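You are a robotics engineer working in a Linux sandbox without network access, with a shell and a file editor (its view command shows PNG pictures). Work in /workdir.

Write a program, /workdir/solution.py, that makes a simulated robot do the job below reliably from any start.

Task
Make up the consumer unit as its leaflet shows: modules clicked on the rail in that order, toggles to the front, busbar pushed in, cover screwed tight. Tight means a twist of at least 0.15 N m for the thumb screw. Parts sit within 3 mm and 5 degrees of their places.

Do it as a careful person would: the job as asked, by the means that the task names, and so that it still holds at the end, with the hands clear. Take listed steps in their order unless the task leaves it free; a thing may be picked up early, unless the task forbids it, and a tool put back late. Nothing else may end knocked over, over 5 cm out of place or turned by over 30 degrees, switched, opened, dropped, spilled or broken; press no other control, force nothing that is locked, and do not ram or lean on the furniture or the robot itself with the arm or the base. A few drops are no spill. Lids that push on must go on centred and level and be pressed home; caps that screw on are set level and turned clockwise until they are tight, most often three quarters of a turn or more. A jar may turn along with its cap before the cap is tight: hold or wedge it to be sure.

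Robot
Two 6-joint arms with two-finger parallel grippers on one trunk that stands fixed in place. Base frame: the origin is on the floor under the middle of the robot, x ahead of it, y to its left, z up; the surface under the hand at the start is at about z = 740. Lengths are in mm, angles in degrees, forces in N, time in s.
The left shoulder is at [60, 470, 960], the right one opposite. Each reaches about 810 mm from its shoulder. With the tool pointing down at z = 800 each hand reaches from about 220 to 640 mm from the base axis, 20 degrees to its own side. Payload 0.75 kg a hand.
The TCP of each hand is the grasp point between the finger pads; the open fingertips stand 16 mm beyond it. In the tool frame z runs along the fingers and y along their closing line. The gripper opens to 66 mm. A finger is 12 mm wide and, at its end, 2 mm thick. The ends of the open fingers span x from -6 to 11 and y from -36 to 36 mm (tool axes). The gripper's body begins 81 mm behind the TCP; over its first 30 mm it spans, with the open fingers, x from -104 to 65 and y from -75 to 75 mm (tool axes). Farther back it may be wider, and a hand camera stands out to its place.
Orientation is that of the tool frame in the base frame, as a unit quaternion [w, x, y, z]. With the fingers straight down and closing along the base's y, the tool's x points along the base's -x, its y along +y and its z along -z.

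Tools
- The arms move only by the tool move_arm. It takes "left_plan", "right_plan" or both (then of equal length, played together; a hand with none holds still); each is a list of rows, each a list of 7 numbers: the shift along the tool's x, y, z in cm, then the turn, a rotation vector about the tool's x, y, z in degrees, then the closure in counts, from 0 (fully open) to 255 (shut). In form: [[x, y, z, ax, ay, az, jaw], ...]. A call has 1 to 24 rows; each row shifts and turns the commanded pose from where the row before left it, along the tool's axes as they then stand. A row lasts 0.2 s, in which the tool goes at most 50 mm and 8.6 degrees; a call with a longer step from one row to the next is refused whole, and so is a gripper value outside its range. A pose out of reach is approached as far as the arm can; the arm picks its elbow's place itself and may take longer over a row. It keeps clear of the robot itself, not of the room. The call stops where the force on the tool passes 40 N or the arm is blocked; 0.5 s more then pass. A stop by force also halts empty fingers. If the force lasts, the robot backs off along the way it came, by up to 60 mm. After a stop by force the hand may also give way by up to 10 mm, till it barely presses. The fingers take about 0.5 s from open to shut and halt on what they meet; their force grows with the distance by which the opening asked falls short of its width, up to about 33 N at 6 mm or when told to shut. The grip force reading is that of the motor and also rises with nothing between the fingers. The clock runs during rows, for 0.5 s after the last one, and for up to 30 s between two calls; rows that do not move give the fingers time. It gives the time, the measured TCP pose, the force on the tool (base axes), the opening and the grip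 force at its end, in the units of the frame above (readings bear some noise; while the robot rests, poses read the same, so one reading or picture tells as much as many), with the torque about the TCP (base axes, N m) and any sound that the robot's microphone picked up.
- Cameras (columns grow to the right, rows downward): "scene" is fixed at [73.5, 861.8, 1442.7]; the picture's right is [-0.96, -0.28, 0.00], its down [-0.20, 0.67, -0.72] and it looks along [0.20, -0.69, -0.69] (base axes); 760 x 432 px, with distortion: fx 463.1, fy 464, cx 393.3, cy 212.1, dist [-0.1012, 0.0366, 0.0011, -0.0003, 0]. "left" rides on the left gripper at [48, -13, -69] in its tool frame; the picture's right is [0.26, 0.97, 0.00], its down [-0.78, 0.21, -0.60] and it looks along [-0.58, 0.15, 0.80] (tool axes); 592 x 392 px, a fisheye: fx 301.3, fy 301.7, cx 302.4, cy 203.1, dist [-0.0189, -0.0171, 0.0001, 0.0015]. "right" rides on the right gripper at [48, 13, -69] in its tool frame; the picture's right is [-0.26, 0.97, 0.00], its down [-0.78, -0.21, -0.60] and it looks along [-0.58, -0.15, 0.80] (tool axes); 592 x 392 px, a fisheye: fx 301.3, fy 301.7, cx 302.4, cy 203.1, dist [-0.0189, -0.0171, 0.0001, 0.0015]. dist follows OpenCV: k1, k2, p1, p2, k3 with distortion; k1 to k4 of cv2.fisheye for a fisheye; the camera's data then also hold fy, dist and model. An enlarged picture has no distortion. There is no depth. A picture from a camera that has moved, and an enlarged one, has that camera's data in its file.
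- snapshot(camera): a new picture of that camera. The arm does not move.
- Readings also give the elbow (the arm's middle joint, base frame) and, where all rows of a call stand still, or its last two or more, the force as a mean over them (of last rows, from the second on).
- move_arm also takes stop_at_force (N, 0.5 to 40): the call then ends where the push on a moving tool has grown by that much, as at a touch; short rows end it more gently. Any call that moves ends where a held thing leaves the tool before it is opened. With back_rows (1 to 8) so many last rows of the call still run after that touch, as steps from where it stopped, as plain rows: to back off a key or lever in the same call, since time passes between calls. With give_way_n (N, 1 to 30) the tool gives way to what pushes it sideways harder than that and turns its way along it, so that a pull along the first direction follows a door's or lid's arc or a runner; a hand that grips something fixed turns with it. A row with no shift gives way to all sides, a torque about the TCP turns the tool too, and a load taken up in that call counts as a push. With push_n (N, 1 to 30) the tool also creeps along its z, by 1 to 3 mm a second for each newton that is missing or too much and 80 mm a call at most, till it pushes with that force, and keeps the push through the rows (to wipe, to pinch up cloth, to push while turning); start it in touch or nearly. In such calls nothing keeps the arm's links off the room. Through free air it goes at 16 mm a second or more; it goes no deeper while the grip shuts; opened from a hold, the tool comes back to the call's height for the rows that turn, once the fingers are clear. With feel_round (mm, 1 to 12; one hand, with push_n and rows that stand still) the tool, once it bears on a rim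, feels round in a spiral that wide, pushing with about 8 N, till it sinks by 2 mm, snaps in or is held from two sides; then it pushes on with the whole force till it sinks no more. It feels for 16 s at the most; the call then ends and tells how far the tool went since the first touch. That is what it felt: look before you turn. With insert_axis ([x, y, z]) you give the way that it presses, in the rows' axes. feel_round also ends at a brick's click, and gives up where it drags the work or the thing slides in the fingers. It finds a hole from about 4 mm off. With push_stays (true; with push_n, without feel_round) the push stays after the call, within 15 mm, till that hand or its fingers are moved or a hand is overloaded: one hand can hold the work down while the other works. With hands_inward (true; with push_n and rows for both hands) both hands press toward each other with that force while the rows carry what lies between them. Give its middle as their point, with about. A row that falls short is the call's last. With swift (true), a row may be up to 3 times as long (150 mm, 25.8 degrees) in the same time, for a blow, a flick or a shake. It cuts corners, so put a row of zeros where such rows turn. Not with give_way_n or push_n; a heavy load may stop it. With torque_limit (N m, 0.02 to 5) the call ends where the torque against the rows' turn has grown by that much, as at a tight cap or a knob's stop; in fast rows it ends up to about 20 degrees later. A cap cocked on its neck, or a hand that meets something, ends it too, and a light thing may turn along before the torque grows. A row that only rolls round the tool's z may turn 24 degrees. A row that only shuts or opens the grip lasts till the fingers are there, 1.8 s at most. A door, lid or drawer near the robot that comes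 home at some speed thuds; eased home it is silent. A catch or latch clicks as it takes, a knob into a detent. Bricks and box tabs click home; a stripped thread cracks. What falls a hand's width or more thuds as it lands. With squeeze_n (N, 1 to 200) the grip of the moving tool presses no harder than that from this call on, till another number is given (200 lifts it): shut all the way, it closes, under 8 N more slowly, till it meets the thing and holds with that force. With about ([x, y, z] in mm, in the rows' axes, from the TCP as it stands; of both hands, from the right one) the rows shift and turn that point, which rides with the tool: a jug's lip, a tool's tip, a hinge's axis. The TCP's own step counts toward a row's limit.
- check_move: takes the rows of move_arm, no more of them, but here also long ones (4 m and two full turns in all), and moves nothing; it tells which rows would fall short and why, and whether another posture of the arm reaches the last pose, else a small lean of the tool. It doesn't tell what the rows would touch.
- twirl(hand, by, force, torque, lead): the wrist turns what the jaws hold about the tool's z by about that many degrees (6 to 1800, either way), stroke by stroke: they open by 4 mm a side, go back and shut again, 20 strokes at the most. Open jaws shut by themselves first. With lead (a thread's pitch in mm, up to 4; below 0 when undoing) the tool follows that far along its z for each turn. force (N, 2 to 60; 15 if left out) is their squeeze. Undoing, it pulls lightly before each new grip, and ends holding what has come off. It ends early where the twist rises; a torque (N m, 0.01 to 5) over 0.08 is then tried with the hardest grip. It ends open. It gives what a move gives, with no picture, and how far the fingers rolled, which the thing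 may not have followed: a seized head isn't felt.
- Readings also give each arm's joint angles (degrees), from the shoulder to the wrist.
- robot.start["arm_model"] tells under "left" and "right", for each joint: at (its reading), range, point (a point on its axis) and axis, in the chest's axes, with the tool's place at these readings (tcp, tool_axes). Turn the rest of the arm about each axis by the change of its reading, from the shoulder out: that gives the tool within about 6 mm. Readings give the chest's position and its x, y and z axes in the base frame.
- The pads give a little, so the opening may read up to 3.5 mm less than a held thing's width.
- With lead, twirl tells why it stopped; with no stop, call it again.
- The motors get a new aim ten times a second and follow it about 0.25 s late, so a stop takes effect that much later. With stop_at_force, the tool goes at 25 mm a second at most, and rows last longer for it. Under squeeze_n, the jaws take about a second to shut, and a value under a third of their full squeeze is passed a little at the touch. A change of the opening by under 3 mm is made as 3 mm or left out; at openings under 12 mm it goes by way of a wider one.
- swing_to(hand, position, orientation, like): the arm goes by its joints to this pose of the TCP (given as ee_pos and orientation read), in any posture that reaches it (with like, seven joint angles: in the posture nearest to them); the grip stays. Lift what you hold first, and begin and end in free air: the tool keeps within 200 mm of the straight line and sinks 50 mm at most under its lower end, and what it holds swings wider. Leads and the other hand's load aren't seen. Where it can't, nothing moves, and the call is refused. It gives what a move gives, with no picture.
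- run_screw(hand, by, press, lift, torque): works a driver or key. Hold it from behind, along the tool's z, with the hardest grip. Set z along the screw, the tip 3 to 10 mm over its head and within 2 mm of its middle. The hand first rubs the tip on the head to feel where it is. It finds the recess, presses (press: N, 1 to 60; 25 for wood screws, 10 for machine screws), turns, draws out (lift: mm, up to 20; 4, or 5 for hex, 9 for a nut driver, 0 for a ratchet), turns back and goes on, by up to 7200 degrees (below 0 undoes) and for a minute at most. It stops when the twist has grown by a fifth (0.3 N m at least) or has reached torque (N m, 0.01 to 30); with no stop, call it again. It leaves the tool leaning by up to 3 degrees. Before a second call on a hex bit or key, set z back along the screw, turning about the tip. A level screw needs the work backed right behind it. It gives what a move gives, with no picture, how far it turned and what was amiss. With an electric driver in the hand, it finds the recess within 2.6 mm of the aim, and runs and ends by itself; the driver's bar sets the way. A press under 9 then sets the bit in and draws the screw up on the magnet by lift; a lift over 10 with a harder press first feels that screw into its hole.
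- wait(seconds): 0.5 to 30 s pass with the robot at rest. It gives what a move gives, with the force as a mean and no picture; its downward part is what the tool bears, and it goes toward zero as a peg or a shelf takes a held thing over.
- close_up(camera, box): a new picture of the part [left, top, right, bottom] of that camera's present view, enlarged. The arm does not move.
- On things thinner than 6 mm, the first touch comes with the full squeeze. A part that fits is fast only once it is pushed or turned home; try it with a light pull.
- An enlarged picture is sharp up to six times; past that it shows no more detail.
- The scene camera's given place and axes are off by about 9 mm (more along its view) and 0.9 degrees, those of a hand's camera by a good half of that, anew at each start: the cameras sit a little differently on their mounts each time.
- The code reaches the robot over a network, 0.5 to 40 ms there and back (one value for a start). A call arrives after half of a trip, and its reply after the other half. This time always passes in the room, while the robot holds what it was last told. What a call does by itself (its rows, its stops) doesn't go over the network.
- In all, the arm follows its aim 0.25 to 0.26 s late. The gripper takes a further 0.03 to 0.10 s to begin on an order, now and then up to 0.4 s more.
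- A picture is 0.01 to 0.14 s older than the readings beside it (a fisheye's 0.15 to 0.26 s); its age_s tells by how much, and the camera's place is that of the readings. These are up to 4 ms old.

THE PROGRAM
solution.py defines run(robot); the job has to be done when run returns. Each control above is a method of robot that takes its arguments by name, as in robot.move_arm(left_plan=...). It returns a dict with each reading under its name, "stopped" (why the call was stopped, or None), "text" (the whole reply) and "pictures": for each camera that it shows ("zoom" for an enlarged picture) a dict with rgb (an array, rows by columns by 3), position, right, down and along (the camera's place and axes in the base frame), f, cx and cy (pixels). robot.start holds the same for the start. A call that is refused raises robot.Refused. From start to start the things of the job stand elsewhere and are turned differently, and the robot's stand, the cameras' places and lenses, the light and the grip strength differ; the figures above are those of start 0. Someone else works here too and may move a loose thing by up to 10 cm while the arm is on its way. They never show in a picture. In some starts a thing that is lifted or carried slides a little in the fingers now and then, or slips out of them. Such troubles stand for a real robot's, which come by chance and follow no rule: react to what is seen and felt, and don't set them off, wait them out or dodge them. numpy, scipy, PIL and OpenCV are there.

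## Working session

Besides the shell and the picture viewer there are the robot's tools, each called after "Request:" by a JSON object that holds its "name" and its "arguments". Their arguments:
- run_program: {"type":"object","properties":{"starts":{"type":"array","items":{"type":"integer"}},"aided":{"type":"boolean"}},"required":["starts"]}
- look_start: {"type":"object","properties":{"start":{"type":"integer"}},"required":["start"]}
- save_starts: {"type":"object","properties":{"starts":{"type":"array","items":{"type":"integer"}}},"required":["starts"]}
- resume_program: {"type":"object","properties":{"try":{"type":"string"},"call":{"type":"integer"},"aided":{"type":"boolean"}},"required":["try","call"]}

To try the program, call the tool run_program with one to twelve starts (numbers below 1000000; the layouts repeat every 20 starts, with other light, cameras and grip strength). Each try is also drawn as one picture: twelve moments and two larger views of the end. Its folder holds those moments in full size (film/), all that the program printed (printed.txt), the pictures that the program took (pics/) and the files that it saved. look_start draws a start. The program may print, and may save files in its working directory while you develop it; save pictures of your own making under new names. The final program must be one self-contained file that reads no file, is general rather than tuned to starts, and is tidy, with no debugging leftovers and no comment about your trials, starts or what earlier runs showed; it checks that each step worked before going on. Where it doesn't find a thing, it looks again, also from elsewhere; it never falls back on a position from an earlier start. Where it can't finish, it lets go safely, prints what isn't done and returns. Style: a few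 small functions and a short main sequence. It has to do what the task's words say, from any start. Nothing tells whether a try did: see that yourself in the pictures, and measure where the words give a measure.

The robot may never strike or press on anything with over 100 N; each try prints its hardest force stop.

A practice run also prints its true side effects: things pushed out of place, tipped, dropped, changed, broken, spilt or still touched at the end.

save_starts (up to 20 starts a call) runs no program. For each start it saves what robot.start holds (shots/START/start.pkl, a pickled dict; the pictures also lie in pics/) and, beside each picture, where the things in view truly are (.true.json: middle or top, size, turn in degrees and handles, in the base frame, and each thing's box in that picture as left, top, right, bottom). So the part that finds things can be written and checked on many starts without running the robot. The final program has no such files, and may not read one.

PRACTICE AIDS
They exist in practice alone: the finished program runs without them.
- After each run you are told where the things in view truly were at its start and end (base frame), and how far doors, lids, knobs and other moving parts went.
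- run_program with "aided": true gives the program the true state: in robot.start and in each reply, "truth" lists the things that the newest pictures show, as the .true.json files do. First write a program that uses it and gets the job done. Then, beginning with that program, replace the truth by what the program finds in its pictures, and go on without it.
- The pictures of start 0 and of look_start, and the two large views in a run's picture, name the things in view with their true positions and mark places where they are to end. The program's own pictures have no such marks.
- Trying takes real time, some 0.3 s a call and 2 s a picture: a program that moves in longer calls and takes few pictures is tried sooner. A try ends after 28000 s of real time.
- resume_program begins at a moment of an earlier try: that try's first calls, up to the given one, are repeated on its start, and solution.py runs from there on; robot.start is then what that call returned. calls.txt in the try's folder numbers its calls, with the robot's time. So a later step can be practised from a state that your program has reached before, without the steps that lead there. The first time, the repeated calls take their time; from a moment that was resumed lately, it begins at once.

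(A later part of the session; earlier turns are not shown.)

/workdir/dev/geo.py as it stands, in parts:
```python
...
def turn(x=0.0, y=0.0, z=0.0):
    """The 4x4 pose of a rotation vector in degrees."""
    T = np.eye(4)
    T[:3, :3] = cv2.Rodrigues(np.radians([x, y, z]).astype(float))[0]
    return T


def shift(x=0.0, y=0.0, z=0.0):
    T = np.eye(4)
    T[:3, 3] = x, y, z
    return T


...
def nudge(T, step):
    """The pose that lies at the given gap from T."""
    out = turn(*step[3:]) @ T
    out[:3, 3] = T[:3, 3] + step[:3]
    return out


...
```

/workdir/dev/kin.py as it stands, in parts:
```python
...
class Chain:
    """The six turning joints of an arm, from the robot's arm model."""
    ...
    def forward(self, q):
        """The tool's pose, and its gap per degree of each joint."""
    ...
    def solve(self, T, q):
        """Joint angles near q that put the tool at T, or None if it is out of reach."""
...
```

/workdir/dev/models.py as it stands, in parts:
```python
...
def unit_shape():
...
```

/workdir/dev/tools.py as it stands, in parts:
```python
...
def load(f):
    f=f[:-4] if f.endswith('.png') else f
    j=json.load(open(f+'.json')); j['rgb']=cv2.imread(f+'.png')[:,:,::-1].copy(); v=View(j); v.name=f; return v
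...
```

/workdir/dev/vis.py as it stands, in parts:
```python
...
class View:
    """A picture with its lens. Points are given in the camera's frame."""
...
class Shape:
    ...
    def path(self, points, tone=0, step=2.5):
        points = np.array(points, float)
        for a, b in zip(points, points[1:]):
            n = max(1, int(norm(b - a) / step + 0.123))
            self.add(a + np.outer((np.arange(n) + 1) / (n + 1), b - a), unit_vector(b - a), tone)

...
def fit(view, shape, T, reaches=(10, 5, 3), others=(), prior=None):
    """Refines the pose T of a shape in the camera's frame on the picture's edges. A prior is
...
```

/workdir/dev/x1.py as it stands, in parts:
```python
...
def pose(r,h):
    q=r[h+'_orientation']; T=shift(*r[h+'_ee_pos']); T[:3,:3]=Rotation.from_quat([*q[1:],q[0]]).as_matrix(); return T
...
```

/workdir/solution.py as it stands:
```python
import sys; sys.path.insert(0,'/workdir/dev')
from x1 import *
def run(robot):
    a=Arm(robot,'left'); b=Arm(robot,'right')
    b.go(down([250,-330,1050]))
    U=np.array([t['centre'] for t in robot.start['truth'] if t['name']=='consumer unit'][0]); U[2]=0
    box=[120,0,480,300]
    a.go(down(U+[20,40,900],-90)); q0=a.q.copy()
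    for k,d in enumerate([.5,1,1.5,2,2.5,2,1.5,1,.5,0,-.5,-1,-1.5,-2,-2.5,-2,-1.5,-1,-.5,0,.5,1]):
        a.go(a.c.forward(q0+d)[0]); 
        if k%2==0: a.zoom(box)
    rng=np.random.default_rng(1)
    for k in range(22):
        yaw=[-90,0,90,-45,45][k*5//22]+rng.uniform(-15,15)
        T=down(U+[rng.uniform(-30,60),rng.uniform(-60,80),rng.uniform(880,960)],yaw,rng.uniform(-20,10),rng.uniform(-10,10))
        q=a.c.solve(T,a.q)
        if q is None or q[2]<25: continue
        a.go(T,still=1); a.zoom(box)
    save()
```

```bash
cd /workdir; ls -la --time-style=full-iso runs/010_start*/{solution.py,log.pkl}; cat > tmp/an1.py <<'EOF'
import sys; sys.path.insert(0,'dev')
from x1 import *
from tools import *
S=unit_shape(); rng=np.random.default_rng(0)
for st,U in ((0,shift(303,163,749)@turn(z=-91)),(8,shift(345,295,749)@turn(z=-90))):
    d=pickle.load(open(f'shots/{st}/start.pkl','rb')); c=Chain(d,'left'); mount=inv(c.tool)@View(d.get('pictures',d)['left']).read
    L=pickle.load(open(f'runs/010_start{st}/log.pkl','rb'))[1:]; out=[]; corr=np.eye(4); prev=None
    for k,e in enumerate(L):
        r=e['r']; qr=np.array(r['left_joint angles'])[c.JOINTS]; T=pose(r,'left')
        line=f"{k:2d} cmd-read {e['q']-qr} fk {gap(c.forward(qr)[0],T)[:3]}"
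        if 'pic' in e:
            v=View(e['pic']); T0=inv(v.read@corr)@U; b=fit(v,S,T0,(20,10,5,3))
            for t in range(40):
                if b[1]>.8: break
                b=max(b,fit(v,S,inv(nudge(v.read@corr,rng.normal(size=6)*[4,4,4,2.5,2.5,2.5]))@U,(30,20,10,5,3)),key=lambda r:r[1])
            C=U@inv(b[0]); corr=inv(v.read)@C
            qt=c.solve(C@inv(mount),qr); line+=f" true-read q {qt-qr} {b[1]:.2f}"
            out.append((qr,e['q'],prev,C,v.read,r,b[1]))
        prev=qr
        if st==0 or k>22: print(line)
    pickle.dump((c,mount,out),open(f'tmp/kin{st}.pkl','wb'))
EOF
python3 tmp/an1.py
```

```text
-rw-r--r-- 1 agent agent 34912415 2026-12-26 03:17:22.082257198 +0000 runs/010_start0/log.pkl
-rw-r--r-- 1 agent agent      856 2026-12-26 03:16:09.532749918 +0000 runs/010_start0/solution.py
-rw-r--r-- 1 agent agent 34912398 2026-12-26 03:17:22.810257229 +0000 runs/010_start8/log.pkl
-rw-r--r-- 1 agent agent      856 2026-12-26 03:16:07.283089659 +0000 runs/010_start8/solution.py
 0 cmd-read [-0.05 -0.24  0.56 -0.23 -0.4   0.02] fk [ 0.02  0.38 -0.35]
 1 cmd-read [ 0.35  0.26  0.46 -0.13  0.    0.62] fk [ 0.33 -0.02  0.08] true-read q [ 0.12 -0.93  1.2  -0.59 -0.77 -3.58] 0.87
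 2 cmd-read [0.25 0.76 0.26 0.07 0.3  0.12] fk [-0.17  0.36 -0.31]
 3 cmd-read [0.35 0.86 0.56 0.17 0.1  0.52] fk [-0.06  0.09  0.3 ] true-read q [ 0.   -1.09  1.05 -0.41 -0.43 -3.7 ] 0.88
 4 cmd-read [0.25 0.96 0.46 0.17 0.3  0.12] fk [-0.06  0.2  -0.22]
 5 cmd-read [0.25 0.86 0.36 0.37 0.3  0.12] fk [-0.1  -0.41  0.49] true-read q [-0.05 -1.05  0.73 -0.24 -0.38 -3.97] 0.90
 6 cmd-read [-0.05  0.36 -0.14 -0.23 -0.2  -0.18] fk [-0.5  -0.21  0.08]
 7 cmd-read [-0.15 -0.14 -0.44 -0.03 -0.4   0.02] fk [0.02 0.02 0.14] true-read q [ 0.38 -0.86  1.28  0.08 -0.25 -3.55] 0.90
 8 cmd-read [-0.05 -0.64 -0.34 -0.13 -0.5  -0.18] fk [-0.36 -0.03 -0.1 ]
 9 cmd-read [ 0.05 -1.14 -0.44 -0.43 -0.5   0.32] fk [ 0.4  -0.11  0.45] true-read q [ 0.45 -0.93  1.4  -0.19 -0.25 -3.46] 0.88
10 cmd-read [-0.25 -1.04 -0.64 -0.13 -0.3  -0.08] fk [ 0.4  -0.21  0.16]
11 cmd-read [-0.15 -1.24 -0.54 -0.03 -0.3  -0.18] fk [-0.01 -0.43  0.57] true-read q [ 0.37 -0.87  1.47  0.02 -0.26 -3.54] 0.86
12 cmd-read [-0.05 -1.24 -0.44 -0.13 -0.5   0.12] fk [-0.33 -0.04  0.02]
13 cmd-read [-0.05 -1.14 -0.74 -0.33  0.    0.12] fk [-0.03 -0.2   0.45] true-read q [ 0.48 -0.69  1.29 -0.2  -0.04 -3.4 ] 0.84
14 cmd-read [-0.05 -1.24 -0.64 -0.43 -0.2   0.02] fk [ 0.17 -0.11 -0.05]
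15 cmd-read [-0.15 -1.24 -0.64 -0.13 -0.2   0.12] fk [ 0.22 -0.18  0.02] true-read q [ 0.36 -0.7   1.5  -0.14 -0.41 -3.26] 0.83
16 cmd-read [ 0.35 -0.74 -0.04 -0.13  0.3   0.32] fk [ 0.14 -0.12  0.16]
17 cmd-read [ 0.15 -0.24 -0.04  0.17  0.4   0.22] fk [-0.   -0.41  0.41] true-read q [ 0.17 -1.    1.2  -0.48 -0.59 -3.59] 0.83
18 cmd-read [0.25 0.26 0.16 0.07 0.3  0.22] fk [ 0.17 -0.22  0.59]
19 cmd-read [ 0.35  0.76  0.06 -0.03  0.5   0.62] fk [0.15 0.01 0.6 ] true-read q [ 0.   -1.01  0.99 -0.5  -0.56 -3.63] 0.84
20 cmd-read [0.25 0.96 0.06 0.17 0.5  0.12] fk [ 0.01 -0.12  0.35]
21 cmd-read [ 0.25  0.96  0.16 -0.13  0.5   0.52] fk [0.22 0.01 0.4 ] true-read q [ 0.   -1.12  0.97 -0.73 -0.47 -3.6 ] 0.86
22 cmd-read [0.25 0.86 0.46 0.17 0.2  0.12] fk [ 0.13  0.15 -0.05]
23 cmd-read [ 0.21  0.74 -0.84 -0.15  0.66  0.24] fk [-0.2  -0.26 -0.35] true-read q [ 0.31 -1.39  2.38 -0.06 -1.   -3.82] 0.90
24 cmd-read [-0.08 -1.24  0.35  0.21 -0.06 -0.02] fk [ 0.09 -0.1   0.42] true-read q [ 0.46 -0.65  0.66 -0.47  0.13 -3.45] 0.86
25 cmd-read [ 0.19  1.05 -1.09 -0.09  0.6  -0.35] fk [-0.08  0.07  0.06] true-read q [ 0.16 -1.1   1.77  0.08 -0.71 -3.75] 0.84
26 cmd-read [-0.02 -1.58  0.44  0.23 -0.02  0.03] fk [-0.02 -0.16  0.27] true-read q [ 0.22 -0.86  0.88 -0.41 -0.3  -3.73] 0.90
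27 cmd-read [-0.11  0.63 -0.53 -0.06  0.32  0.11] fk [-0.17 -0.19  0.14] true-read q [ 0.31 -1.27  1.59  0.01 -0.55 -4.28] 0.86
28 cmd-read [ 0.21 -0.94  0.05  0.03  0.06  0.28] fk [-0.02 -0.22  0.65] true-read q [ 0.81 -0.   -0.36  0.53  0.44 -3.52] 0.89
29 cmd-read [ 0.19  0.65 -0.7  -0.32 -0.12  0.38] fk [ 0.15 -0.05 -0.12] true-read q [ 0.76 -0.25  0.01  0.18  0.47 -3.22] 0.88
30 cmd-read [ 0.13 -1.04  0.48 -0.21  0.39  0.51] fk [-0.52  0.02  0.12] true-read q [ 1.02  0.12 -0.37  0.39  0.37 -3.4 ] 0.89
31 cmd-read [-0.14  1.   -0.92 -0.14  0.68 -0.17] fk [-0.21  0.04 -0.14] true-read q [ 0.77 -0.44  0.41  0.37  0.1  -3.47] 0.92
32 cmd-read [ 0.3  -0.81  0.25  0.12  0.49  0.02] fk [-0.45  0.1  -0.22] true-read q [-0.    0.99 -1.21  1.04  0.09 -4.49] 0.97
33 cmd-read [ 0.15  0.91 -0.68  0.13  0.3   0.35] fk [0.15 0.15 0.31] true-read q [-0.17  0.6  -0.81  0.8  -0.2  -4.45] 0.93
34 cmd-read [ 0.2  -1.11  0.23 -0.16 -0.05  0.34] fk [-0.13 -0.15  0.64] true-read q [ 0.22  0.59 -1.09  0.78  0.26 -4.27] 0.93
35 cmd-read [ 0.2   0.95 -0.38 -0.26  0.11  0.37] fk [ 0.07  0.51 -0.27] true-read q [-0.5   0.27 -0.68  1.08 -0.29 -4.93] 0.89
36 cmd-read [-0.44  0.64 -0.39  0.12  0.4  -0.29] fk [0.26 0.15 0.53] true-read q [-0.07  0.33 -0.51  0.65 -0.67 -4.41] 0.89
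37 cmd-read [ 0.28 -1.02  0.3  -0.12  0.14 -0.36] fk [-0.33  0.16  0.07] true-read q [ 0.76 -0.37  0.36  0.42  0.35 -3.39] 0.74
38 cmd-read [ 0.18  0.91 -0.87  0.19  0.45 -0.01] fk [-0.19  0.05  0.49] true-read q [ 0.68 -0.53  0.68  0.27  0.11 -3.39] 0.88
39 cmd-read [-0.03 -1.3  -0.56  0.01 -0.17 -0.21] fk [0.16 0.34 0.44] true-read q [ 0.69 -0.68  1.05 -0.03 -0.08 -3.27] 0.90
40 cmd-read [-0.1  -0.85 -0.32 -0.26  0.48  0.29] fk [-0.53 -0.21  0.17] true-read q [ 0.83 -0.44  0.44  0.41  0.14 -3.73] 0.75
41 cmd-read [ 0.39 -0.78  0.35 -0.38 -0.08  0.73] fk [-0.24  0.24  0.28] true-read q [ 0.06  0.6  -1.24  0.89  0.73 -4.62] 0.87
42 cmd-read [ 0.3  -1.02 -0.7  -0.14  0.55  0.05] fk [0.12 0.4  0.27] true-read q [ 0.02  0.77 -1.12  1.23  0.3  -4.29] 0.89
43 cmd-read [-0.07  1.09 -1.15 -0.14  0.62  0.12] fk [-0.07  0.02  0.2 ] true-read q [ 0.6   0.5  -0.95  0.78  0.4  -3.77] 0.95
44 cmd-read [ 0.12  1.02  0.14  0.24 -0.03 -0.39] fk [-0.03 -0.12 -0.07] true-read q [ 0.25  0.56 -1.03  0.81  0.65 -3.89] 0.90
23 cmd-read [ 0.09  0.43 -0.15 -0.11 -0.15 -0.08] fk [ 0.21  0.01 -0.1 ] true-read q [-0.11  0.24 -0.06 -0.38 -0.23 -0.27] 0.90
24 cmd-read [-0.18 -1.34  0.58  0.3  -0.43  0.08] fk [ 0.28 -0.14 -0.19] true-read q [-0.07  0.46 -0.36 -0.53 -0.11 -0.19] 0.84
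25 cmd-read [ 0.13  0.3  -0.28 -0.    0.21 -0.15] fk [0.24 0.3  0.06] true-read q [-0.1   0.17 -0.21 -0.36 -0.15  0.04] 0.83
26 cmd-read [-0.04 -1.36  0.58 -0.02 -0.18  0.02] fk [ 0.35  0.08 -0.14] true-read q [ 0.27  0.64 -0.38 -1.06 -0.23  0.4 ] 0.90
27 cmd-read [-0.04  0.52 -0.35  0.09  0.22  0.07] fk [0.08 0.14 0.08] true-read q [-0.13  0.19  0.06 -0.48 -0.29 -0.16] 0.83
28 cmd-read [ 0.05 -1.08  0.38  0.15 -0.14  0.31] fk [ 0.07  0.18 -0.01] true-read q [-0.07 -0.77  1.2   0.15 -0.99 -0.52] 0.89
29 cmd-read [ 0.07  0.85 -0.62 -0.14 -0.07 -0.45] fk [ 0.16  0.11 -0.56] true-read q [-0.06 -0.42  1.04  0.06 -0.99 -0.53] 0.87
30 cmd-read [-0.18 -1.07  0.41 -0.05 -0.02 -0.  ] fk [ 0.01  0.08 -0.34] true-read q [-0.13 -0.56  1.04  0.17 -0.97 -0.8 ] 0.90
31 cmd-read [ 0.03  0.64 -0.54  0.01  0.1   0.04] fk [-0.01 -0.07 -0.16] true-read q [-0.14 -0.71  1.34 -0.09 -1.   -0.35] 0.91
32 cmd-read [ 0.02 -0.8   0.15 -0.14  0.28  0.14] fk [ 0.24  0.16 -0.17] true-read q [ 1.22 -0.79  1.14 -0.62 -1.48  1.27] 0.96
33 cmd-read [ 0.15  0.63 -0.4   0.1   0.25  0.11] fk [-0.   -0.04 -0.18] true-read q [ 1.23 -0.87  1.22 -0.66 -1.61  1.2 ] 0.93
34 cmd-read [-0.19  0.56 -0.41  0.04 -0.04  0.01] fk [-0.1   0.23 -0.18] true-read q [ 0.75 -1.16  1.55 -0.26 -1.74  0.39] 0.91
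35 cmd-read [ 0.18  0.8   0.27 -0.27 -0.07  0.18] fk [ 0.12 -0.31 -0.13] true-read q [ 1.15 -0.51  1.05 -0.98 -1.88  1.41] 0.86
36 cmd-read [-0.05  0.74 -0.52  0.02  0.25  0.01] fk [-0.25  0.02 -0.14] true-read q [ 1.21 -1.    1.73 -0.75 -2.34  1.33] 0.87
37 cmd-read [ 0.1  -0.95  0.21 -0.16  0.11 -0.25] fk [ 0.23 -0.24  0.  ] true-read q [-0.3  -0.28  0.51 -0.11 -0.56 -0.49] 0.77
38 cmd-read [-0.08  0.62 -0.32  0.34 -0.06 -0.2 ] fk [ 0.23 -0.17 -0.2 ] true-read q [-0.19 -0.27  0.64 -0.14 -0.72 -0.27] 0.87
39 cmd-read [-0.1  -1.22 -0.62  0.25  0.03 -0.36] fk [-0.11  0.08 -0.13] true-read q [-0.18 -0.04  0.29 -0.3  -0.3  -0.43] 0.88
40 cmd-read [-0.1  -0.87  0.52 -0.27 -0.31  0.48] fk [0.13 0.03 0.08] true-read q [-0.43 -0.52  0.67  0.14 -0.73 -0.88] 0.79
41 cmd-read [-0.02 -1.25  0.48 -0.08 -0.32  0.2 ] fk [0.03 0.19 0.03] true-read q [ 0.76 -0.72  1.18 -0.2  -1.6   0.18] 0.84
42 cmd-read [ 0.15 -1.07 -0.56 -0.28  0.3   0.04] fk [ 0.32 -0.02 -0.19] true-read q [ 0.69 -0.8   1.29 -0.11 -1.64  0.36] 0.88
43 cmd-read [-0.04  0.78 -0.69 -0.09  0.24 -0.23] fk [ 0.29  0.23 -0.39] true-read q [ 0.43 -1.12  1.77 -0.06 -1.82  0.07] 0.93
44 cmd-read [ 0.12 -1.12  0.22  0.37 -0.12 -0.32] fk [0.33 0.11 0.11] true-read q [ 0.26 -0.88  1.39  0.12 -1.5  -0.08] 0.89
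```

```bash
cd /workdir; cat > tmp/an2.py <<'EOF'
import sys; sys.path.insert(0,'dev')
from x1 import *
from tools import *
from scipy.optimize import least_squares
for st in (0,8):
    c,mount,out=pickle.load(open(f'tmp/kin{st}.pkl','rb'))
    Q=np.array([c.solve(o[4]@inv(mount),o[0]) for o in out]); E=np.array([o[1] for o in out])-Q
    def grav(q):
        T,J=c.forward(q); return J[2]/np.radians(1)/400   # lever of a load at the tool
    G=np.array([grav(q) for q in Q])
    for mode in range(4):
        def res(x,raw=False):
            R=[]
            for q,e,g,o in zip(Q,E,G,out):
                qt=q+x[:6]
                if mode>=1: qt=qt+x[15:21]*e
                if mode>=2: qt=qt+x[21:27]*g
                C=c.forward(qt)[0]@nudge(mount,x[6:12]); C=nudge(np.eye(4),np.r_[x[12:14],0,0,0,x[14]])@C if mode==3 else C
                d=gap(C@inv(mount),o[3]@inv(mount)); R.append(d)
            if raw: return np.array(R)
            return np.r_[(np.array(R)*[1,1,1,3,3,3]).ravel(),x[:6]/3*.5,x[6:9]/5*.5,x[9:12]/.4*.5,x[12:14]/.3*.5,x[14]/.3*.5,x[15:21]/1*.5,x[21:27]/1*.5]
        x=least_squares(res,np.zeros(27)).x
        print(st,mode,'rms',res(x,True).std(0),'off',x[:6],'mount',x[6:12],'play',x[15:21],'grav',x[21:27])
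    if st==0: print(res(x,True))
EOF
python3 tmp/an2.py
```

```text
0 0 rms [1.62 0.6  1.13 0.18 0.29 0.14] off [-0.01 -0.06 -0.04  0.3  -0.13 -4.08] mount [ 4.03 -3.79 -0.13 -0.22  0.5   0.09] play [0. 0. 0. 0. 0. 0.] grav [0. 0. 0. 0. 0. 0.]
0 1 rms [0.79 0.64 0.74 0.16 0.17 0.13] off [ 0.02 -0.07 -0.18  0.24  0.04 -4.02] mount [ 4.3  -3.67  0.11 -0.22  0.48  0.09] play [-0.54 -0.11 -0.35 -0.57 -0.55 -0.47] grav [0. 0. 0. 0. 0. 0.]
0 2 rms [0.76 0.62 0.7  0.16 0.17 0.12] off [ 0.01 -0.65 -0.45  0.25  0.22 -4.02] mount [ 4.3  -3.67  1.12 -0.22  0.5   0.09] play [-0.55 -0.11 -0.32 -0.55 -0.57 -0.43] grav [ 0.   -0.52 -0.28 -1.4   0.02  0.  ]
0 3 rms [0.74 0.61 0.7  0.15 0.17 0.13] off [ 0.08 -0.19 -0.97  0.23  0.33 -4.22] mount [ 4.28 -3.64  1.01 -0.23  0.5   0.09] play [-0.59 -0.11 -0.31 -0.61 -0.61 -0.45] grav [-0.   -0.35 -0.46 -1.1   0.19  0.  ]
[[ 0.48  0.3  -1.22  0.11 -0.25  0.06]
 [-0.08  0.38 -0.   -0.01 -0.03  0.14]
 [ 1.43  0.11  0.76 -0.2   0.15  0.21]
 [-0.43 -0.49 -0.93 -0.18  0.08  0.21]
 [-0.94 -0.15 -0.38  0.05 -0.14  0.06]
 [-1.38  0.06 -0.62 -0.13  0.23  0.13]
 [-0.85 -0.18 -0.3   0.28  0.25  0.08]
 [-0.64 -0.6  -1.12 -0.06  0.14  0.29]
 [ 0.21  0.11  0.58  0.04 -0.06 -0.  ]
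 [ 0.96 -0.18  0.28  0.1  -0.13  0.11]
 [ 1.73  1.6   0.96  0.33 -0.39  0.04]
 [-1.12  0.56 -0.52  0.13 -0.01 -0.06]
 [ 0.49 -0.17  0.81  0.13  0.13 -0.  ]
 [-0.03 -0.17 -0.86 -0.04  0.17 -0.23]
 [ 1.02 -0.24  0.29  0.03 -0.15  0.12]
 [ 0.52  0.74  0.29 -0.29  0.01 -0.17]
 [-0.18 -0.39 -0.07 -0.16 -0.   -0.07]
 [ 0.59 -0.88  0.97  0.   -0.17  0.09]
 [-0.51 -0.2  -0.38  0.17 -0.   -0.06]
 [ 0.05 -0.03  0.39  0.01  0.12  0.05]
 [-0.87 -0.32 -0.15  0.27  0.29 -0.27]
 [ 0.04  0.25 -0.53  0.11 -0.02  0.05]
 [-0.77 -0.71  0.07  0.05 -0.15  0.01]
 [ 0.06  0.27  0.58 -0.18 -0.13 -0.01]
 [-0.16  1.25 -0.77 -0.02 -0.35 -0.07]
 [-0.49  0.6  -0.69  0.08  0.14 -0.15]
 [-0.99  0.15 -0.4   0.1   0.12  0.  ]
 [-0.06 -1.24  0.71 -0.29 -0.18 -0.  ]
 [ 0.99 -0.09  1.48 -0.11 -0.09 -0.21]
 [-0.22  0.81  0.03  0.17 -0.06 -0.21]
 [ 0.14 -0.81  1.11 -0.17  0.12 -0.08]
 [ 0.4  -0.92  0.68  0.11 -0.04 -0.  ]
 [ 0.53  0.57 -0.94  0.04  0.27  0.05]]
8 0 rms [0.75 0.44 0.66 0.1  0.19 0.1 ] off [ 0.45 -0.39  0.45 -0.63 -0.71  0.39] mount [ 1.74  2.46  1.03  0.62  0.29 -0.02] play [0. 0. 0. 0. 0. 0.] grav [0. 0. 0. 0. 0. 0.]
8 1 rms [0.39 0.48 0.51 0.1  0.13 0.1 ] off [ 0.43 -0.4   0.48 -0.63 -0.74  0.37] mount [ 1.67  2.28  0.92  0.63  0.27 -0.02] play [-0.32 -0.06 -0.19 -0.21 -0.21 -0.17] grav [0. 0. 0. 0. 0. 0.]
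8 2 rms [0.37 0.48 0.41 0.11 0.12 0.09] off [ 0.43 -1.05  0.73 -0.62 -0.58  0.38] mount [ 1.66  2.29  1.67  0.62  0.28 -0.02] play [-0.33 -0.07 -0.18 -0.18 -0.2  -0.16] grav [-0.   -0.68  0.52 -1.05 -0.45  0.  ]
8 3 rms [0.33 0.45 0.37 0.11 0.12 0.09] off [ 0.62 -0.3  -0.07 -0.64 -0.44  0.22] mount [ 1.59  2.31  1.72  0.61  0.27 -0.02] play [-0.39 -0.07 -0.17 -0.24 -0.25 -0.17] grav [ 0.   -0.33  0.22 -0.53 -0.15  0.  ]
```

```bash
cd /workdir; cat > tmp/an3.py <<'EOF'
import sys; sys.path.insert(0,'dev')
from x1 import *
from tools import *
for st in (0,8):
    d=pickle.load(open(f'shots/{st}/start.pkl','rb')); c=Chain(d,'left')
    L=pickle.load(open(f'runs/010_start{st}/log.pkl','rb'))[1:]; E=[];TA=[];Q=[]
    for e in L:
        r=e['r']; qr=np.array(r['left_joint angles'])[c.JOINTS]; T,J=c.forward(qr)
        A=np.r_[J[:3]/.05,J[3:]/.06,np.eye(6)/.03]; q=qr+np.linalg.lstsq(A,np.r_[gap(T,pose(r,'left'))/[.05,.05,.05,.06,.06,.06],np.zeros(6)],rcond=None)[0]
        tau=J[:3].T@np.array(r['left_wrist_force'])/1000/np.radians(1)+J[3:].T@np.array(r['left_ft_torque'])
        E.append(e['q']-q);TA.append(tau);Q.append(q)
    E=np.array(E);TA=np.array(TA)
    for j in range(6):
        p=np.polyfit(E[:,j],TA[:,j],1); print(st,j,'Nm/deg',p,'res',np.std(TA[:,j]-np.polyval(p,E[:,j])).round(3))
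    if st==8: print(E[:23])
EOF
python3 tmp/an3.py
```

```text
0 0 Nm/deg [-1.23  0.09] res 0.317
0 1 Nm/deg [-0.95  0.41] res 1.539
0 2 Nm/deg [-6.43 -1.07] res 1.721
0 3 Nm/deg [-0.49 -0.03] res 0.194
0 4 Nm/deg [ 0.27 -0.2 ] res 1.908
0 5 Nm/deg [-0.08  0.01] res 0.041
8 0 Nm/deg [-1.14  0.02] res 0.315
8 1 Nm/deg [-1.1  0.1] res 1.257
8 2 Nm/deg [-5.6   0.21] res 1.554
8 3 Nm/deg [-0.61 -0.  ] res 0.196
8 4 Nm/deg [ 0.92 -0.08] res 1.544
8 5 Nm/deg [-0.09 -0.  ] res 0.056
[[ 0.08  0.75  0.65  0.05 -0.55 -0.13]
 [ 0.28  0.91  0.37  0.14  0.06  0.35]
 [ 0.29  0.72  0.54  0.14 -0.04  0.15]
 [ 0.16  0.64  0.63  0.16 -0.07  0.39]
 [ 0.31  0.7   0.64  0.16 -0.14  0.37]
 [ 0.29  0.78  0.53  0.14 -0.09  0.18]
 [-0.04  0.14  0.07 -0.27 -0.34  0.25]
 [-0.14 -0.31 -0.37 -0.15 -0.39 -0.23]
 [-0.04 -0.85 -0.55 -0.26 -0.23  0.07]
 [-0.21 -1.25 -0.28  0.04 -0.47 -0.13]
 [-0.11 -1.3  -0.39 -0.23 -0.35 -0.14]
 [-0.09 -1.26 -0.34 -0.12 -0.37 -0.02]
 [-0.03 -1.24 -0.55 -0.29 -0.17  0.34]
 [-0.14 -1.32 -0.45 -0.17 -0.37 -0.14]
 [-0.11 -1.18 -0.62 -0.24 -0.    0.06]
 [-0.19 -1.33 -0.43 -0.14 -0.22 -0.22]
 [ 0.12 -0.72  0.04 -0.06  0.37  0.25]
 [ 0.09 -0.22  0.56  0.13 -0.03  0.36]
 [ 0.17  0.32  0.47  0.02  0.17  0.35]
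 [ 0.11  0.58  0.39  0.16  0.36  0.07]
 [ 0.06  0.55  0.57  0.24  0.16  0.27]
 [ 0.01  0.48  0.6   0.26  0.16 -0.03]
 [ 0.06  0.62  0.63  0.31  0.05 -0.15]]
```

```bash
cd /workdir; ls dev tmp runs; wc -l dev/*.py
```

```text
dev:
__pycache__
geo.py
kin.py
models.py
mont.py
tools.py
tri.py
vis.py
x0.py
x1.py

runs:
002_start0
003_start0
004_start0
005_start1
005_start3
005_start4
005_start5
005_start6
005_start7
006_start0
007_start0
008_start13
008_start6
008_start9
009_start0
010_start0
010_start8

tmp:
a.png
an1.py
an2.py
an3.py
b.png
cov.py
fing.py
fing2.py
fing3.py
kin0.pkl
kin8.pkl
m0.png
m1.png
mod.py
mount.pkl
t.py
unit.py
unitpar.pkl
   56 dev/geo.py
   43 dev/kin.py
   32 dev/models.py
   10 dev/mont.py
   76 dev/tools.py
   16 dev/tri.py
  158 dev/vis.py
   38 dev/x0.py
   29 dev/x1.py
  458 total
```

```bash
cd /workdir; for f in geo vis kin models; do echo "=== $f"; cat dev/$f.py; done
```

```text
=== geo
import numpy as np
import cv2
from scipy.spatial.transform import Rotation


# ---------------------------------------------------------------- rigid motions

def turn(x=0.0, y=0.0, z=0.0):
    """The 4x4 pose of a rotation vector in degrees."""
    T = np.eye(4)
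    T[:3, :3] = cv2.Rodrigues(np.radians([x, y, z]).astype(float))[0]
    return T


def shift(x=0.0, y=0.0, z=0.0):
    T = np.eye(4)
    T[:3, 3] = x, y, z
    return T


def inv(T):
    out = np.eye(4)
    out[:3, :3] = T[:3, :3].T
    out[:3, 3] = -T[:3, :3].T @ T[:3, 3]
    return out


def apply(T, points):
    return np.asarray(points, float) @ T[:3, :3].T + T[:3, 3]


def rotvec(T):
    return np.degrees(Rotation.from_matrix(T[:3, :3]).as_rotvec())


def gap(A, B):
    """Shift (mm) and turn (degrees) that lead from pose A to pose B, in the outer axes."""
    return np.r_[B[:3, 3] - A[:3, 3], rotvec(B @ inv(A))]


def nudge(T, step):
    """The pose that lies at the given gap from T."""
    out = turn(*step[3:]) @ T
    out[:3, 3] = T[:3, 3] + step[:3]
    return out


def yaw_of(T):
    return np.degrees(np.arctan2(T[1, 0], T[0, 0]))


def unit_vector(v):
    return v / np.linalg.norm(v, axis=-1, keepdims=True)


norm = np.linalg.norm
=== vis
from geo import *


# ---------------------------------------------------------------- pictures and edge fits

class View:
    """A picture with its lens. Points are given in the camera's frame."""

    def __init__(self, pic):
        self.rgb = np.asarray(pic['rgb'])
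        self.img = cv2.GaussianBlur(np.log(self.rgb.astype(np.float32) + 25), (0, 0), 0.8)
        self.f = np.array([pic['f'], pic.get('fy', pic['f'])])
        self.c = np.array([pic['cx'], pic['cy']])
        self.lens = pic.get('model', 'pinhole')
        self.k = pic.get('dist')
        self.read = np.eye(4)
        self.read[:3, :3] = Rotation.from_matrix(np.c_[pic['right'], pic['down'], pic['along']]).as_matrix()
        self.read[:3, 3] = pic['position']

    def project(self, P):
        if self.lens == 'fisheye':
            r = np.hypot(P[..., 0], P[..., 1]) + 1e-9
            a = np.arctan2(r, P[..., 2])
            a = a * np.polyval([*self.k[3::-1], 1], np.minimum(a * a, 2))
            return P[..., :2] * (a / r)[..., None] * self.f + self.c
        xy = P[..., :2] / np.maximum(P[..., 2:], 1e-3)
        if self.lens == 'radial':
            r2 = np.minimum((xy ** 2).sum(-1, keepdims=True), 2)
            xy = xy * (1 + self.k[0] * r2 + self.k[1] * r2 ** 2)
        return xy * self.f + self.c

    def inside(self, uv, margin=3):
        h, w = self.rgb.shape[:2]
        ok = (uv > margin).all(-1) & (uv[..., 0] < w - 1 - margin) & (uv[..., 1] < h - 1 - margin)
        return ok & (norm(uv - self.c, axis=-1) < 0.96 * self.f[0]) if self.lens == 'fisheye' else ok

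    def sample(self, img, uv):
        uv = uv.astype(np.float32)
        flat = uv.reshape(-1, uv.shape[-2], 2) if uv.ndim > 2 else uv[None]
        out = cv2.remap(img, flat, None, cv2.INTER_LINEAR, borderMode=cv2.BORDER_REPLICATE)
        return out.reshape(uv.shape[:-1] + img.shape[2:])


class Shape:
    """Edge samples and solid boxes of a thing. Loops run anticlockwise as seen; their tone
    tells whether the inside is darker (-1), brighter (+1) or either (0)."""

    def __init__(self):
        self.P, self.D, self.tone = np.zeros((0, 3)), np.zeros((0, 3)), np.zeros(0)
        self.boxes = np.zeros((0, 2, 3))

    def add(self, P, D, tone):
        self.P = np.r_[self.P, P]
        self.D = np.r_[self.D, np.broadcast_to(D, P.shape)]
        self.tone = np.r_[self.tone, np.full(len(P), tone)]

    def path(self, points, tone=0, step=2.5):
        points = np.array(points, float)
            n = max(1, int(norm(b - a) / step + 0.123))
            self.add(a + np.outer((np.arange(n) + 1) / (n + 1), b - a), unit_vector(b - a), tone)

    def rect(self, x0, x1, y0, y1, z, tone=0, step=2.5):
        self.path([(x0, y0, z), (x1, y0, z), (x1, y1, z), (x0, y1, z), (x0, y0, z)], tone, step)

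    def ring(self, x, y, z, r, tone=0, n=12):
        a = np.arange(n) * 2 * np.pi / n
        self.add(np.c_[x + r * np.cos(a), y + r * np.sin(a), z + 0 * a], np.c_[-np.sin(a), np.cos(a), 0 * a], tone)

    def solid(self, x0, x1, y0, y1, z0, z1):
        self.boxes = np.r_[self.boxes, [[[x0, y0, z0], [x1, y1, z1]]]]

    def block(self, x0, x1, y0, y1, z0, z1, tone=0, step=2.5):
        """A solid box with its top and upright edges."""
        self.solid(x0, x1, y0, y1, z0, z1)
        self.rect(x0, x1, y0, y1, z1, tone, step)
        for x in x0, x1:
            for y in y0, y1:
                self.path([(x, y, z0), (x, y, z1)], 0, step)


def hidden(P, eye, boxes, grow):
    """Which points lie behind one of the boxes, as seen from the eye."""
    if not len(boxes):
        return np.zeros(len(P), bool)
    ray = (eye - P)[:, None] + 1e-9
    a, b = (boxes[:, 0] - grow - P[:, None]) / ray, (boxes[:, 1] + grow - P[:, None]) / ray
    near, far = np.minimum(a, b).max(2), np.maximum(a, b).min(2)
    return ((near < far) & (far > 0) & (near < 1)).any(1)


def visible(view, T, P, shape, others):
    """Which points of a shape at T show; others are (shape, pose) pairs in the camera's frame."""
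    Pc = apply(T, P)
    ok = view.inside(view.project(Pc)) & (Pc[:, 2] > 10)
    ok[ok] = ~hidden(P[ok], inv(T)[:3, 3], shape.boxes, -0.15)
    for other, To in others:
        back = inv(To)
        ok[ok] = ~hidden(apply(back, Pc[ok]), back[:3, 3], other.boxes, 0.7)
    return ok


def edge_marks(view, T, shape, others, reach):
    """For each visible sample: its index, the edge's normal in the picture, and the places
    along that normal and the strengths of the three best edges within reach pixels."""
    idx = np.flatnonzero(visible(view, T, shape.P, shape, others))
    uv = view.project(apply(T, shape.P[idx]))
    along = view.project(apply(T, shape.P[idx] + 0.5 * shape.D[idx])) - uv
    length = norm(along, axis=1)
    keep = length > 0.25 * np.median(length) if len(idx) else length > 0
    idx, uv, along = idx[keep], uv[keep], along[keep] / length[keep, None]
    normal = np.c_[along[:, 1], -along[:, 0]]
    if not len(idx):
        return idx, normal, np.zeros((0, 3)), np.zeros((0, 3))
    steps = np.arange(-reach - 2, reach + 3)
    line = uv[:, None] + steps[:, None] * normal[:, None]
    profile = sum(view.sample(view.img, line + s * along[:, None]) for s in (-2, 0, 2)) / 3
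    slope = profile[:, 2:] - profile[:, :-2]
    size = norm(slope, axis=2)
    left, mid, right = size[:, :-2], size[:, 1:-1], size[:, 2:]
    strength = np.where((mid >= left) & (mid > right), mid ** 2 / (mid ** 2 + 0.06 ** 2) * (0.7 + np.minimum(mid, 0.3)), 0)
    wrong = (slope[:, 1:-1] @ [0.25, 0.25, 0.5]) * shape.tone[idx, None] < 0
    strength = strength * np.where(wrong, 1 - np.abs(shape.tone[idx, None]), 1)
    place = steps[2:-2] + 0.5 * (left - right) / np.minimum(left - 2 * mid + right, -1e-6)
    best = np.argsort(-strength / (1 + (steps[2:-2] / (2 * reach)) ** 2), axis=1)[:, :3]
    place = np.take_along_axis(place, best, 1) + (uv * normal).sum(1, keepdims=True)
    return idx, normal, place, np.take_along_axis(strength, best, 1)


def edge_rows(view, Pc, normal, place, strength, sigma):
    """Soft matches of samples to their edges: miss (pixels), weight, and pixels per mm of shift."""
    now = (view.project(Pc) * normal).sum(1)
    miss = place - now[:, None]
    w = strength * np.exp(-0.5 * np.minimum((miss / sigma) ** 2, 60))
    total = w.sum(1)
    slope = np.stack([(view.project(Pc + 0.05 * e) * normal).sum(1) - now for e in np.eye(3)], 1) / 0.05
    return (w * miss).sum(1) / (total + 1e-12), total / (total + 0.25), slope


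def fit(view, shape, T, reaches=(10, 5, 3), others=(), prior=None):
    """Refines the pose T of a shape in the camera's frame on the picture's edges. A prior is
    (pose, six spreads in mm and degrees along that pose's axes).
    Gives the pose, the share of visible edges that were found, and their number."""
    anchor, spread = prior or (T, (20, 20, 20, 10, 10, 10))
    axes = np.kron(np.eye(2), anchor[:3, :3])
    stiff = axes @ np.diag(1 / np.square(spread)) @ axes.T
    for reach in reaches:
        idx, normal, place, strength = edge_marks(view, T, shape, others, reach)
        if len(idx) < 10:
            return T, 0.0, 0
        for sigma in np.geomspace(0.6 * reach, max(0.7, 0.2 * reach), 5):
            Pc = apply(T, shape.P[idx])
            miss, w, slope = edge_rows(view, Pc, normal, place, strength, sigma)
            J = np.c_[slope, np.radians(np.cross(Pc - T[:3, 3], slope))]
            Jw = J.T * w / (1.5 * sigma) ** 2
            T = nudge(T, np.linalg.solve(Jw @ J + stiff, Jw @ miss + stiff @ gap(T, anchor)))
    w = edge_rows(view, apply(T, shape.P[idx]), normal, place, strength, 0.9)[1]
    return T, w.mean() / 0.8, len(idx)
=== kin
from geo import *


class Chain:
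    """The six turning joints of an arm, from the robot's arm model."""
    JOINTS = [0, 1, 3, 4, 5, 6]

    def __init__(self, start, hand):
        model = start['arm_model'][hand]
        chest = shift(*start['chest position'])
        chest[:3, :3] = np.transpose(start['chest axes'])
        self.home = np.array(model['at'])[self.JOINTS]
        self.range = np.array(model['range'])[self.JOINTS]
        self.points = apply(chest, np.array(model['point'])[self.JOINTS])
        self.axes = unit_vector(np.array(model['axis'])[self.JOINTS] @ chest[:3, :3].T)
        tool = shift(*model['tcp'])
        tool[:3, :3] = Rotation.from_matrix(np.transpose(model['tool_axes'])).as_matrix()
        self.tool = chest @ tool

    def forward(self, q):
        """The tool's pose, and its gap per degree of each joint."""
        T, points, axes = np.eye(4), [], []
        for point, axis, angle in zip(self.points, self.axes, q - self.home):
            points.append(apply(T, point))
            axes.append(T[:3, :3] @ axis)
            step = turn(*(axis * angle))
            step[:3, 3] = point - step[:3, :3] @ point
            T = T @ step
        T = T @ self.tool
        return T, np.c_[np.radians(np.cross(axes, T[:3, 3] - np.array(points))), axes].T

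    def solve(self, T, q):
        """Joint angles near q that put the tool at T, or None if it is out of reach."""
        q = np.array(q, float)
        scale = np.array([1, 1, 1, 3, 3, 3])
        for _ in range(40):
            at, J = self.forward(q)
            miss, J = gap(at, T) * scale, J * scale[:, None]
            if norm(miss) < 0.01:
                return q
            step = np.linalg.solve(J.T @ J + 1e-3 * np.eye(6), J.T @ miss)
            q += step * min(1, 25 / np.abs(step).max())
        return None
=== models
from vis import *


# ---------------------------------------------------------------- the kit's parts
# Each has its origin under its middle, x along the rail to the right, y to the back, z up.

RAIL_Y, RAIL_TOP, WALL_TOP, RIB_TOP = 15.0, 20.0, 21.6, 30.0
FOOT, SHOULDER, NOSE_TOP = 5.5, 43.6, 63.3
COVER_TOP = 41.3
POST_X, POST_Y = 85.0, -72.0


def unit_shape():
    s = Shape()
    s.rect(-125, 125, -95, 95, WALL_TOP, 0.7, 5)
    s.rect(-121.3, 121.3, -91.3, 91.3, WALL_TOP, -0.7, 5)
    s.solid(-125, 125, -95, 95, 0, 4)
    s.solid(-105, 105, RAIL_Y - 17.3, RAIL_Y + 17.3, RAIL_TOP - 2, RAIL_TOP)
    for a in -1, 1:
        s.solid(*sorted([a * 125, a * 121.3]), -95, 95, 0, WALL_TOP)
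        s.solid(-125, 125, *sorted([a * 95, a * 91.3]), 0, WALL_TOP)
        s.solid(a * POST_X - 5, a * POST_X + 5, POST_Y - 5, POST_Y + 5, 0, 60)
        s.ring(a * POST_X, POST_Y, 60, 6.9, 0.7)
        s.ring(a * POST_X, POST_Y, 60, 2.6, -1)
        s.block(*sorted([a * 100.1, a * 103.9]), RAIL_Y - 22.3, RAIL_Y + 22.3, RAIL_TOP, 32.9)
        s.path([(-100, RAIL_Y + a * 17.3, RAIL_TOP), (100, RAIL_Y + a * 17.3, RAIL_TOP)], 0, 4)
        s.solid(a * 55 - 40, a * 55 + 40, 71, 81, 0, 20)
    for x in np.arange(-90, 91, 20):
        s.rect(x - 6, x + 6, RAIL_Y - 2.5, RAIL_Y + 2.5, RAIL_TOP, -1, 2)
    for x in -35, 50:
        s.block(x - 3.5, x + 3.5, -75.8, -27.4, 4, RIB_TOP, 0.5, 4)
    return s
```

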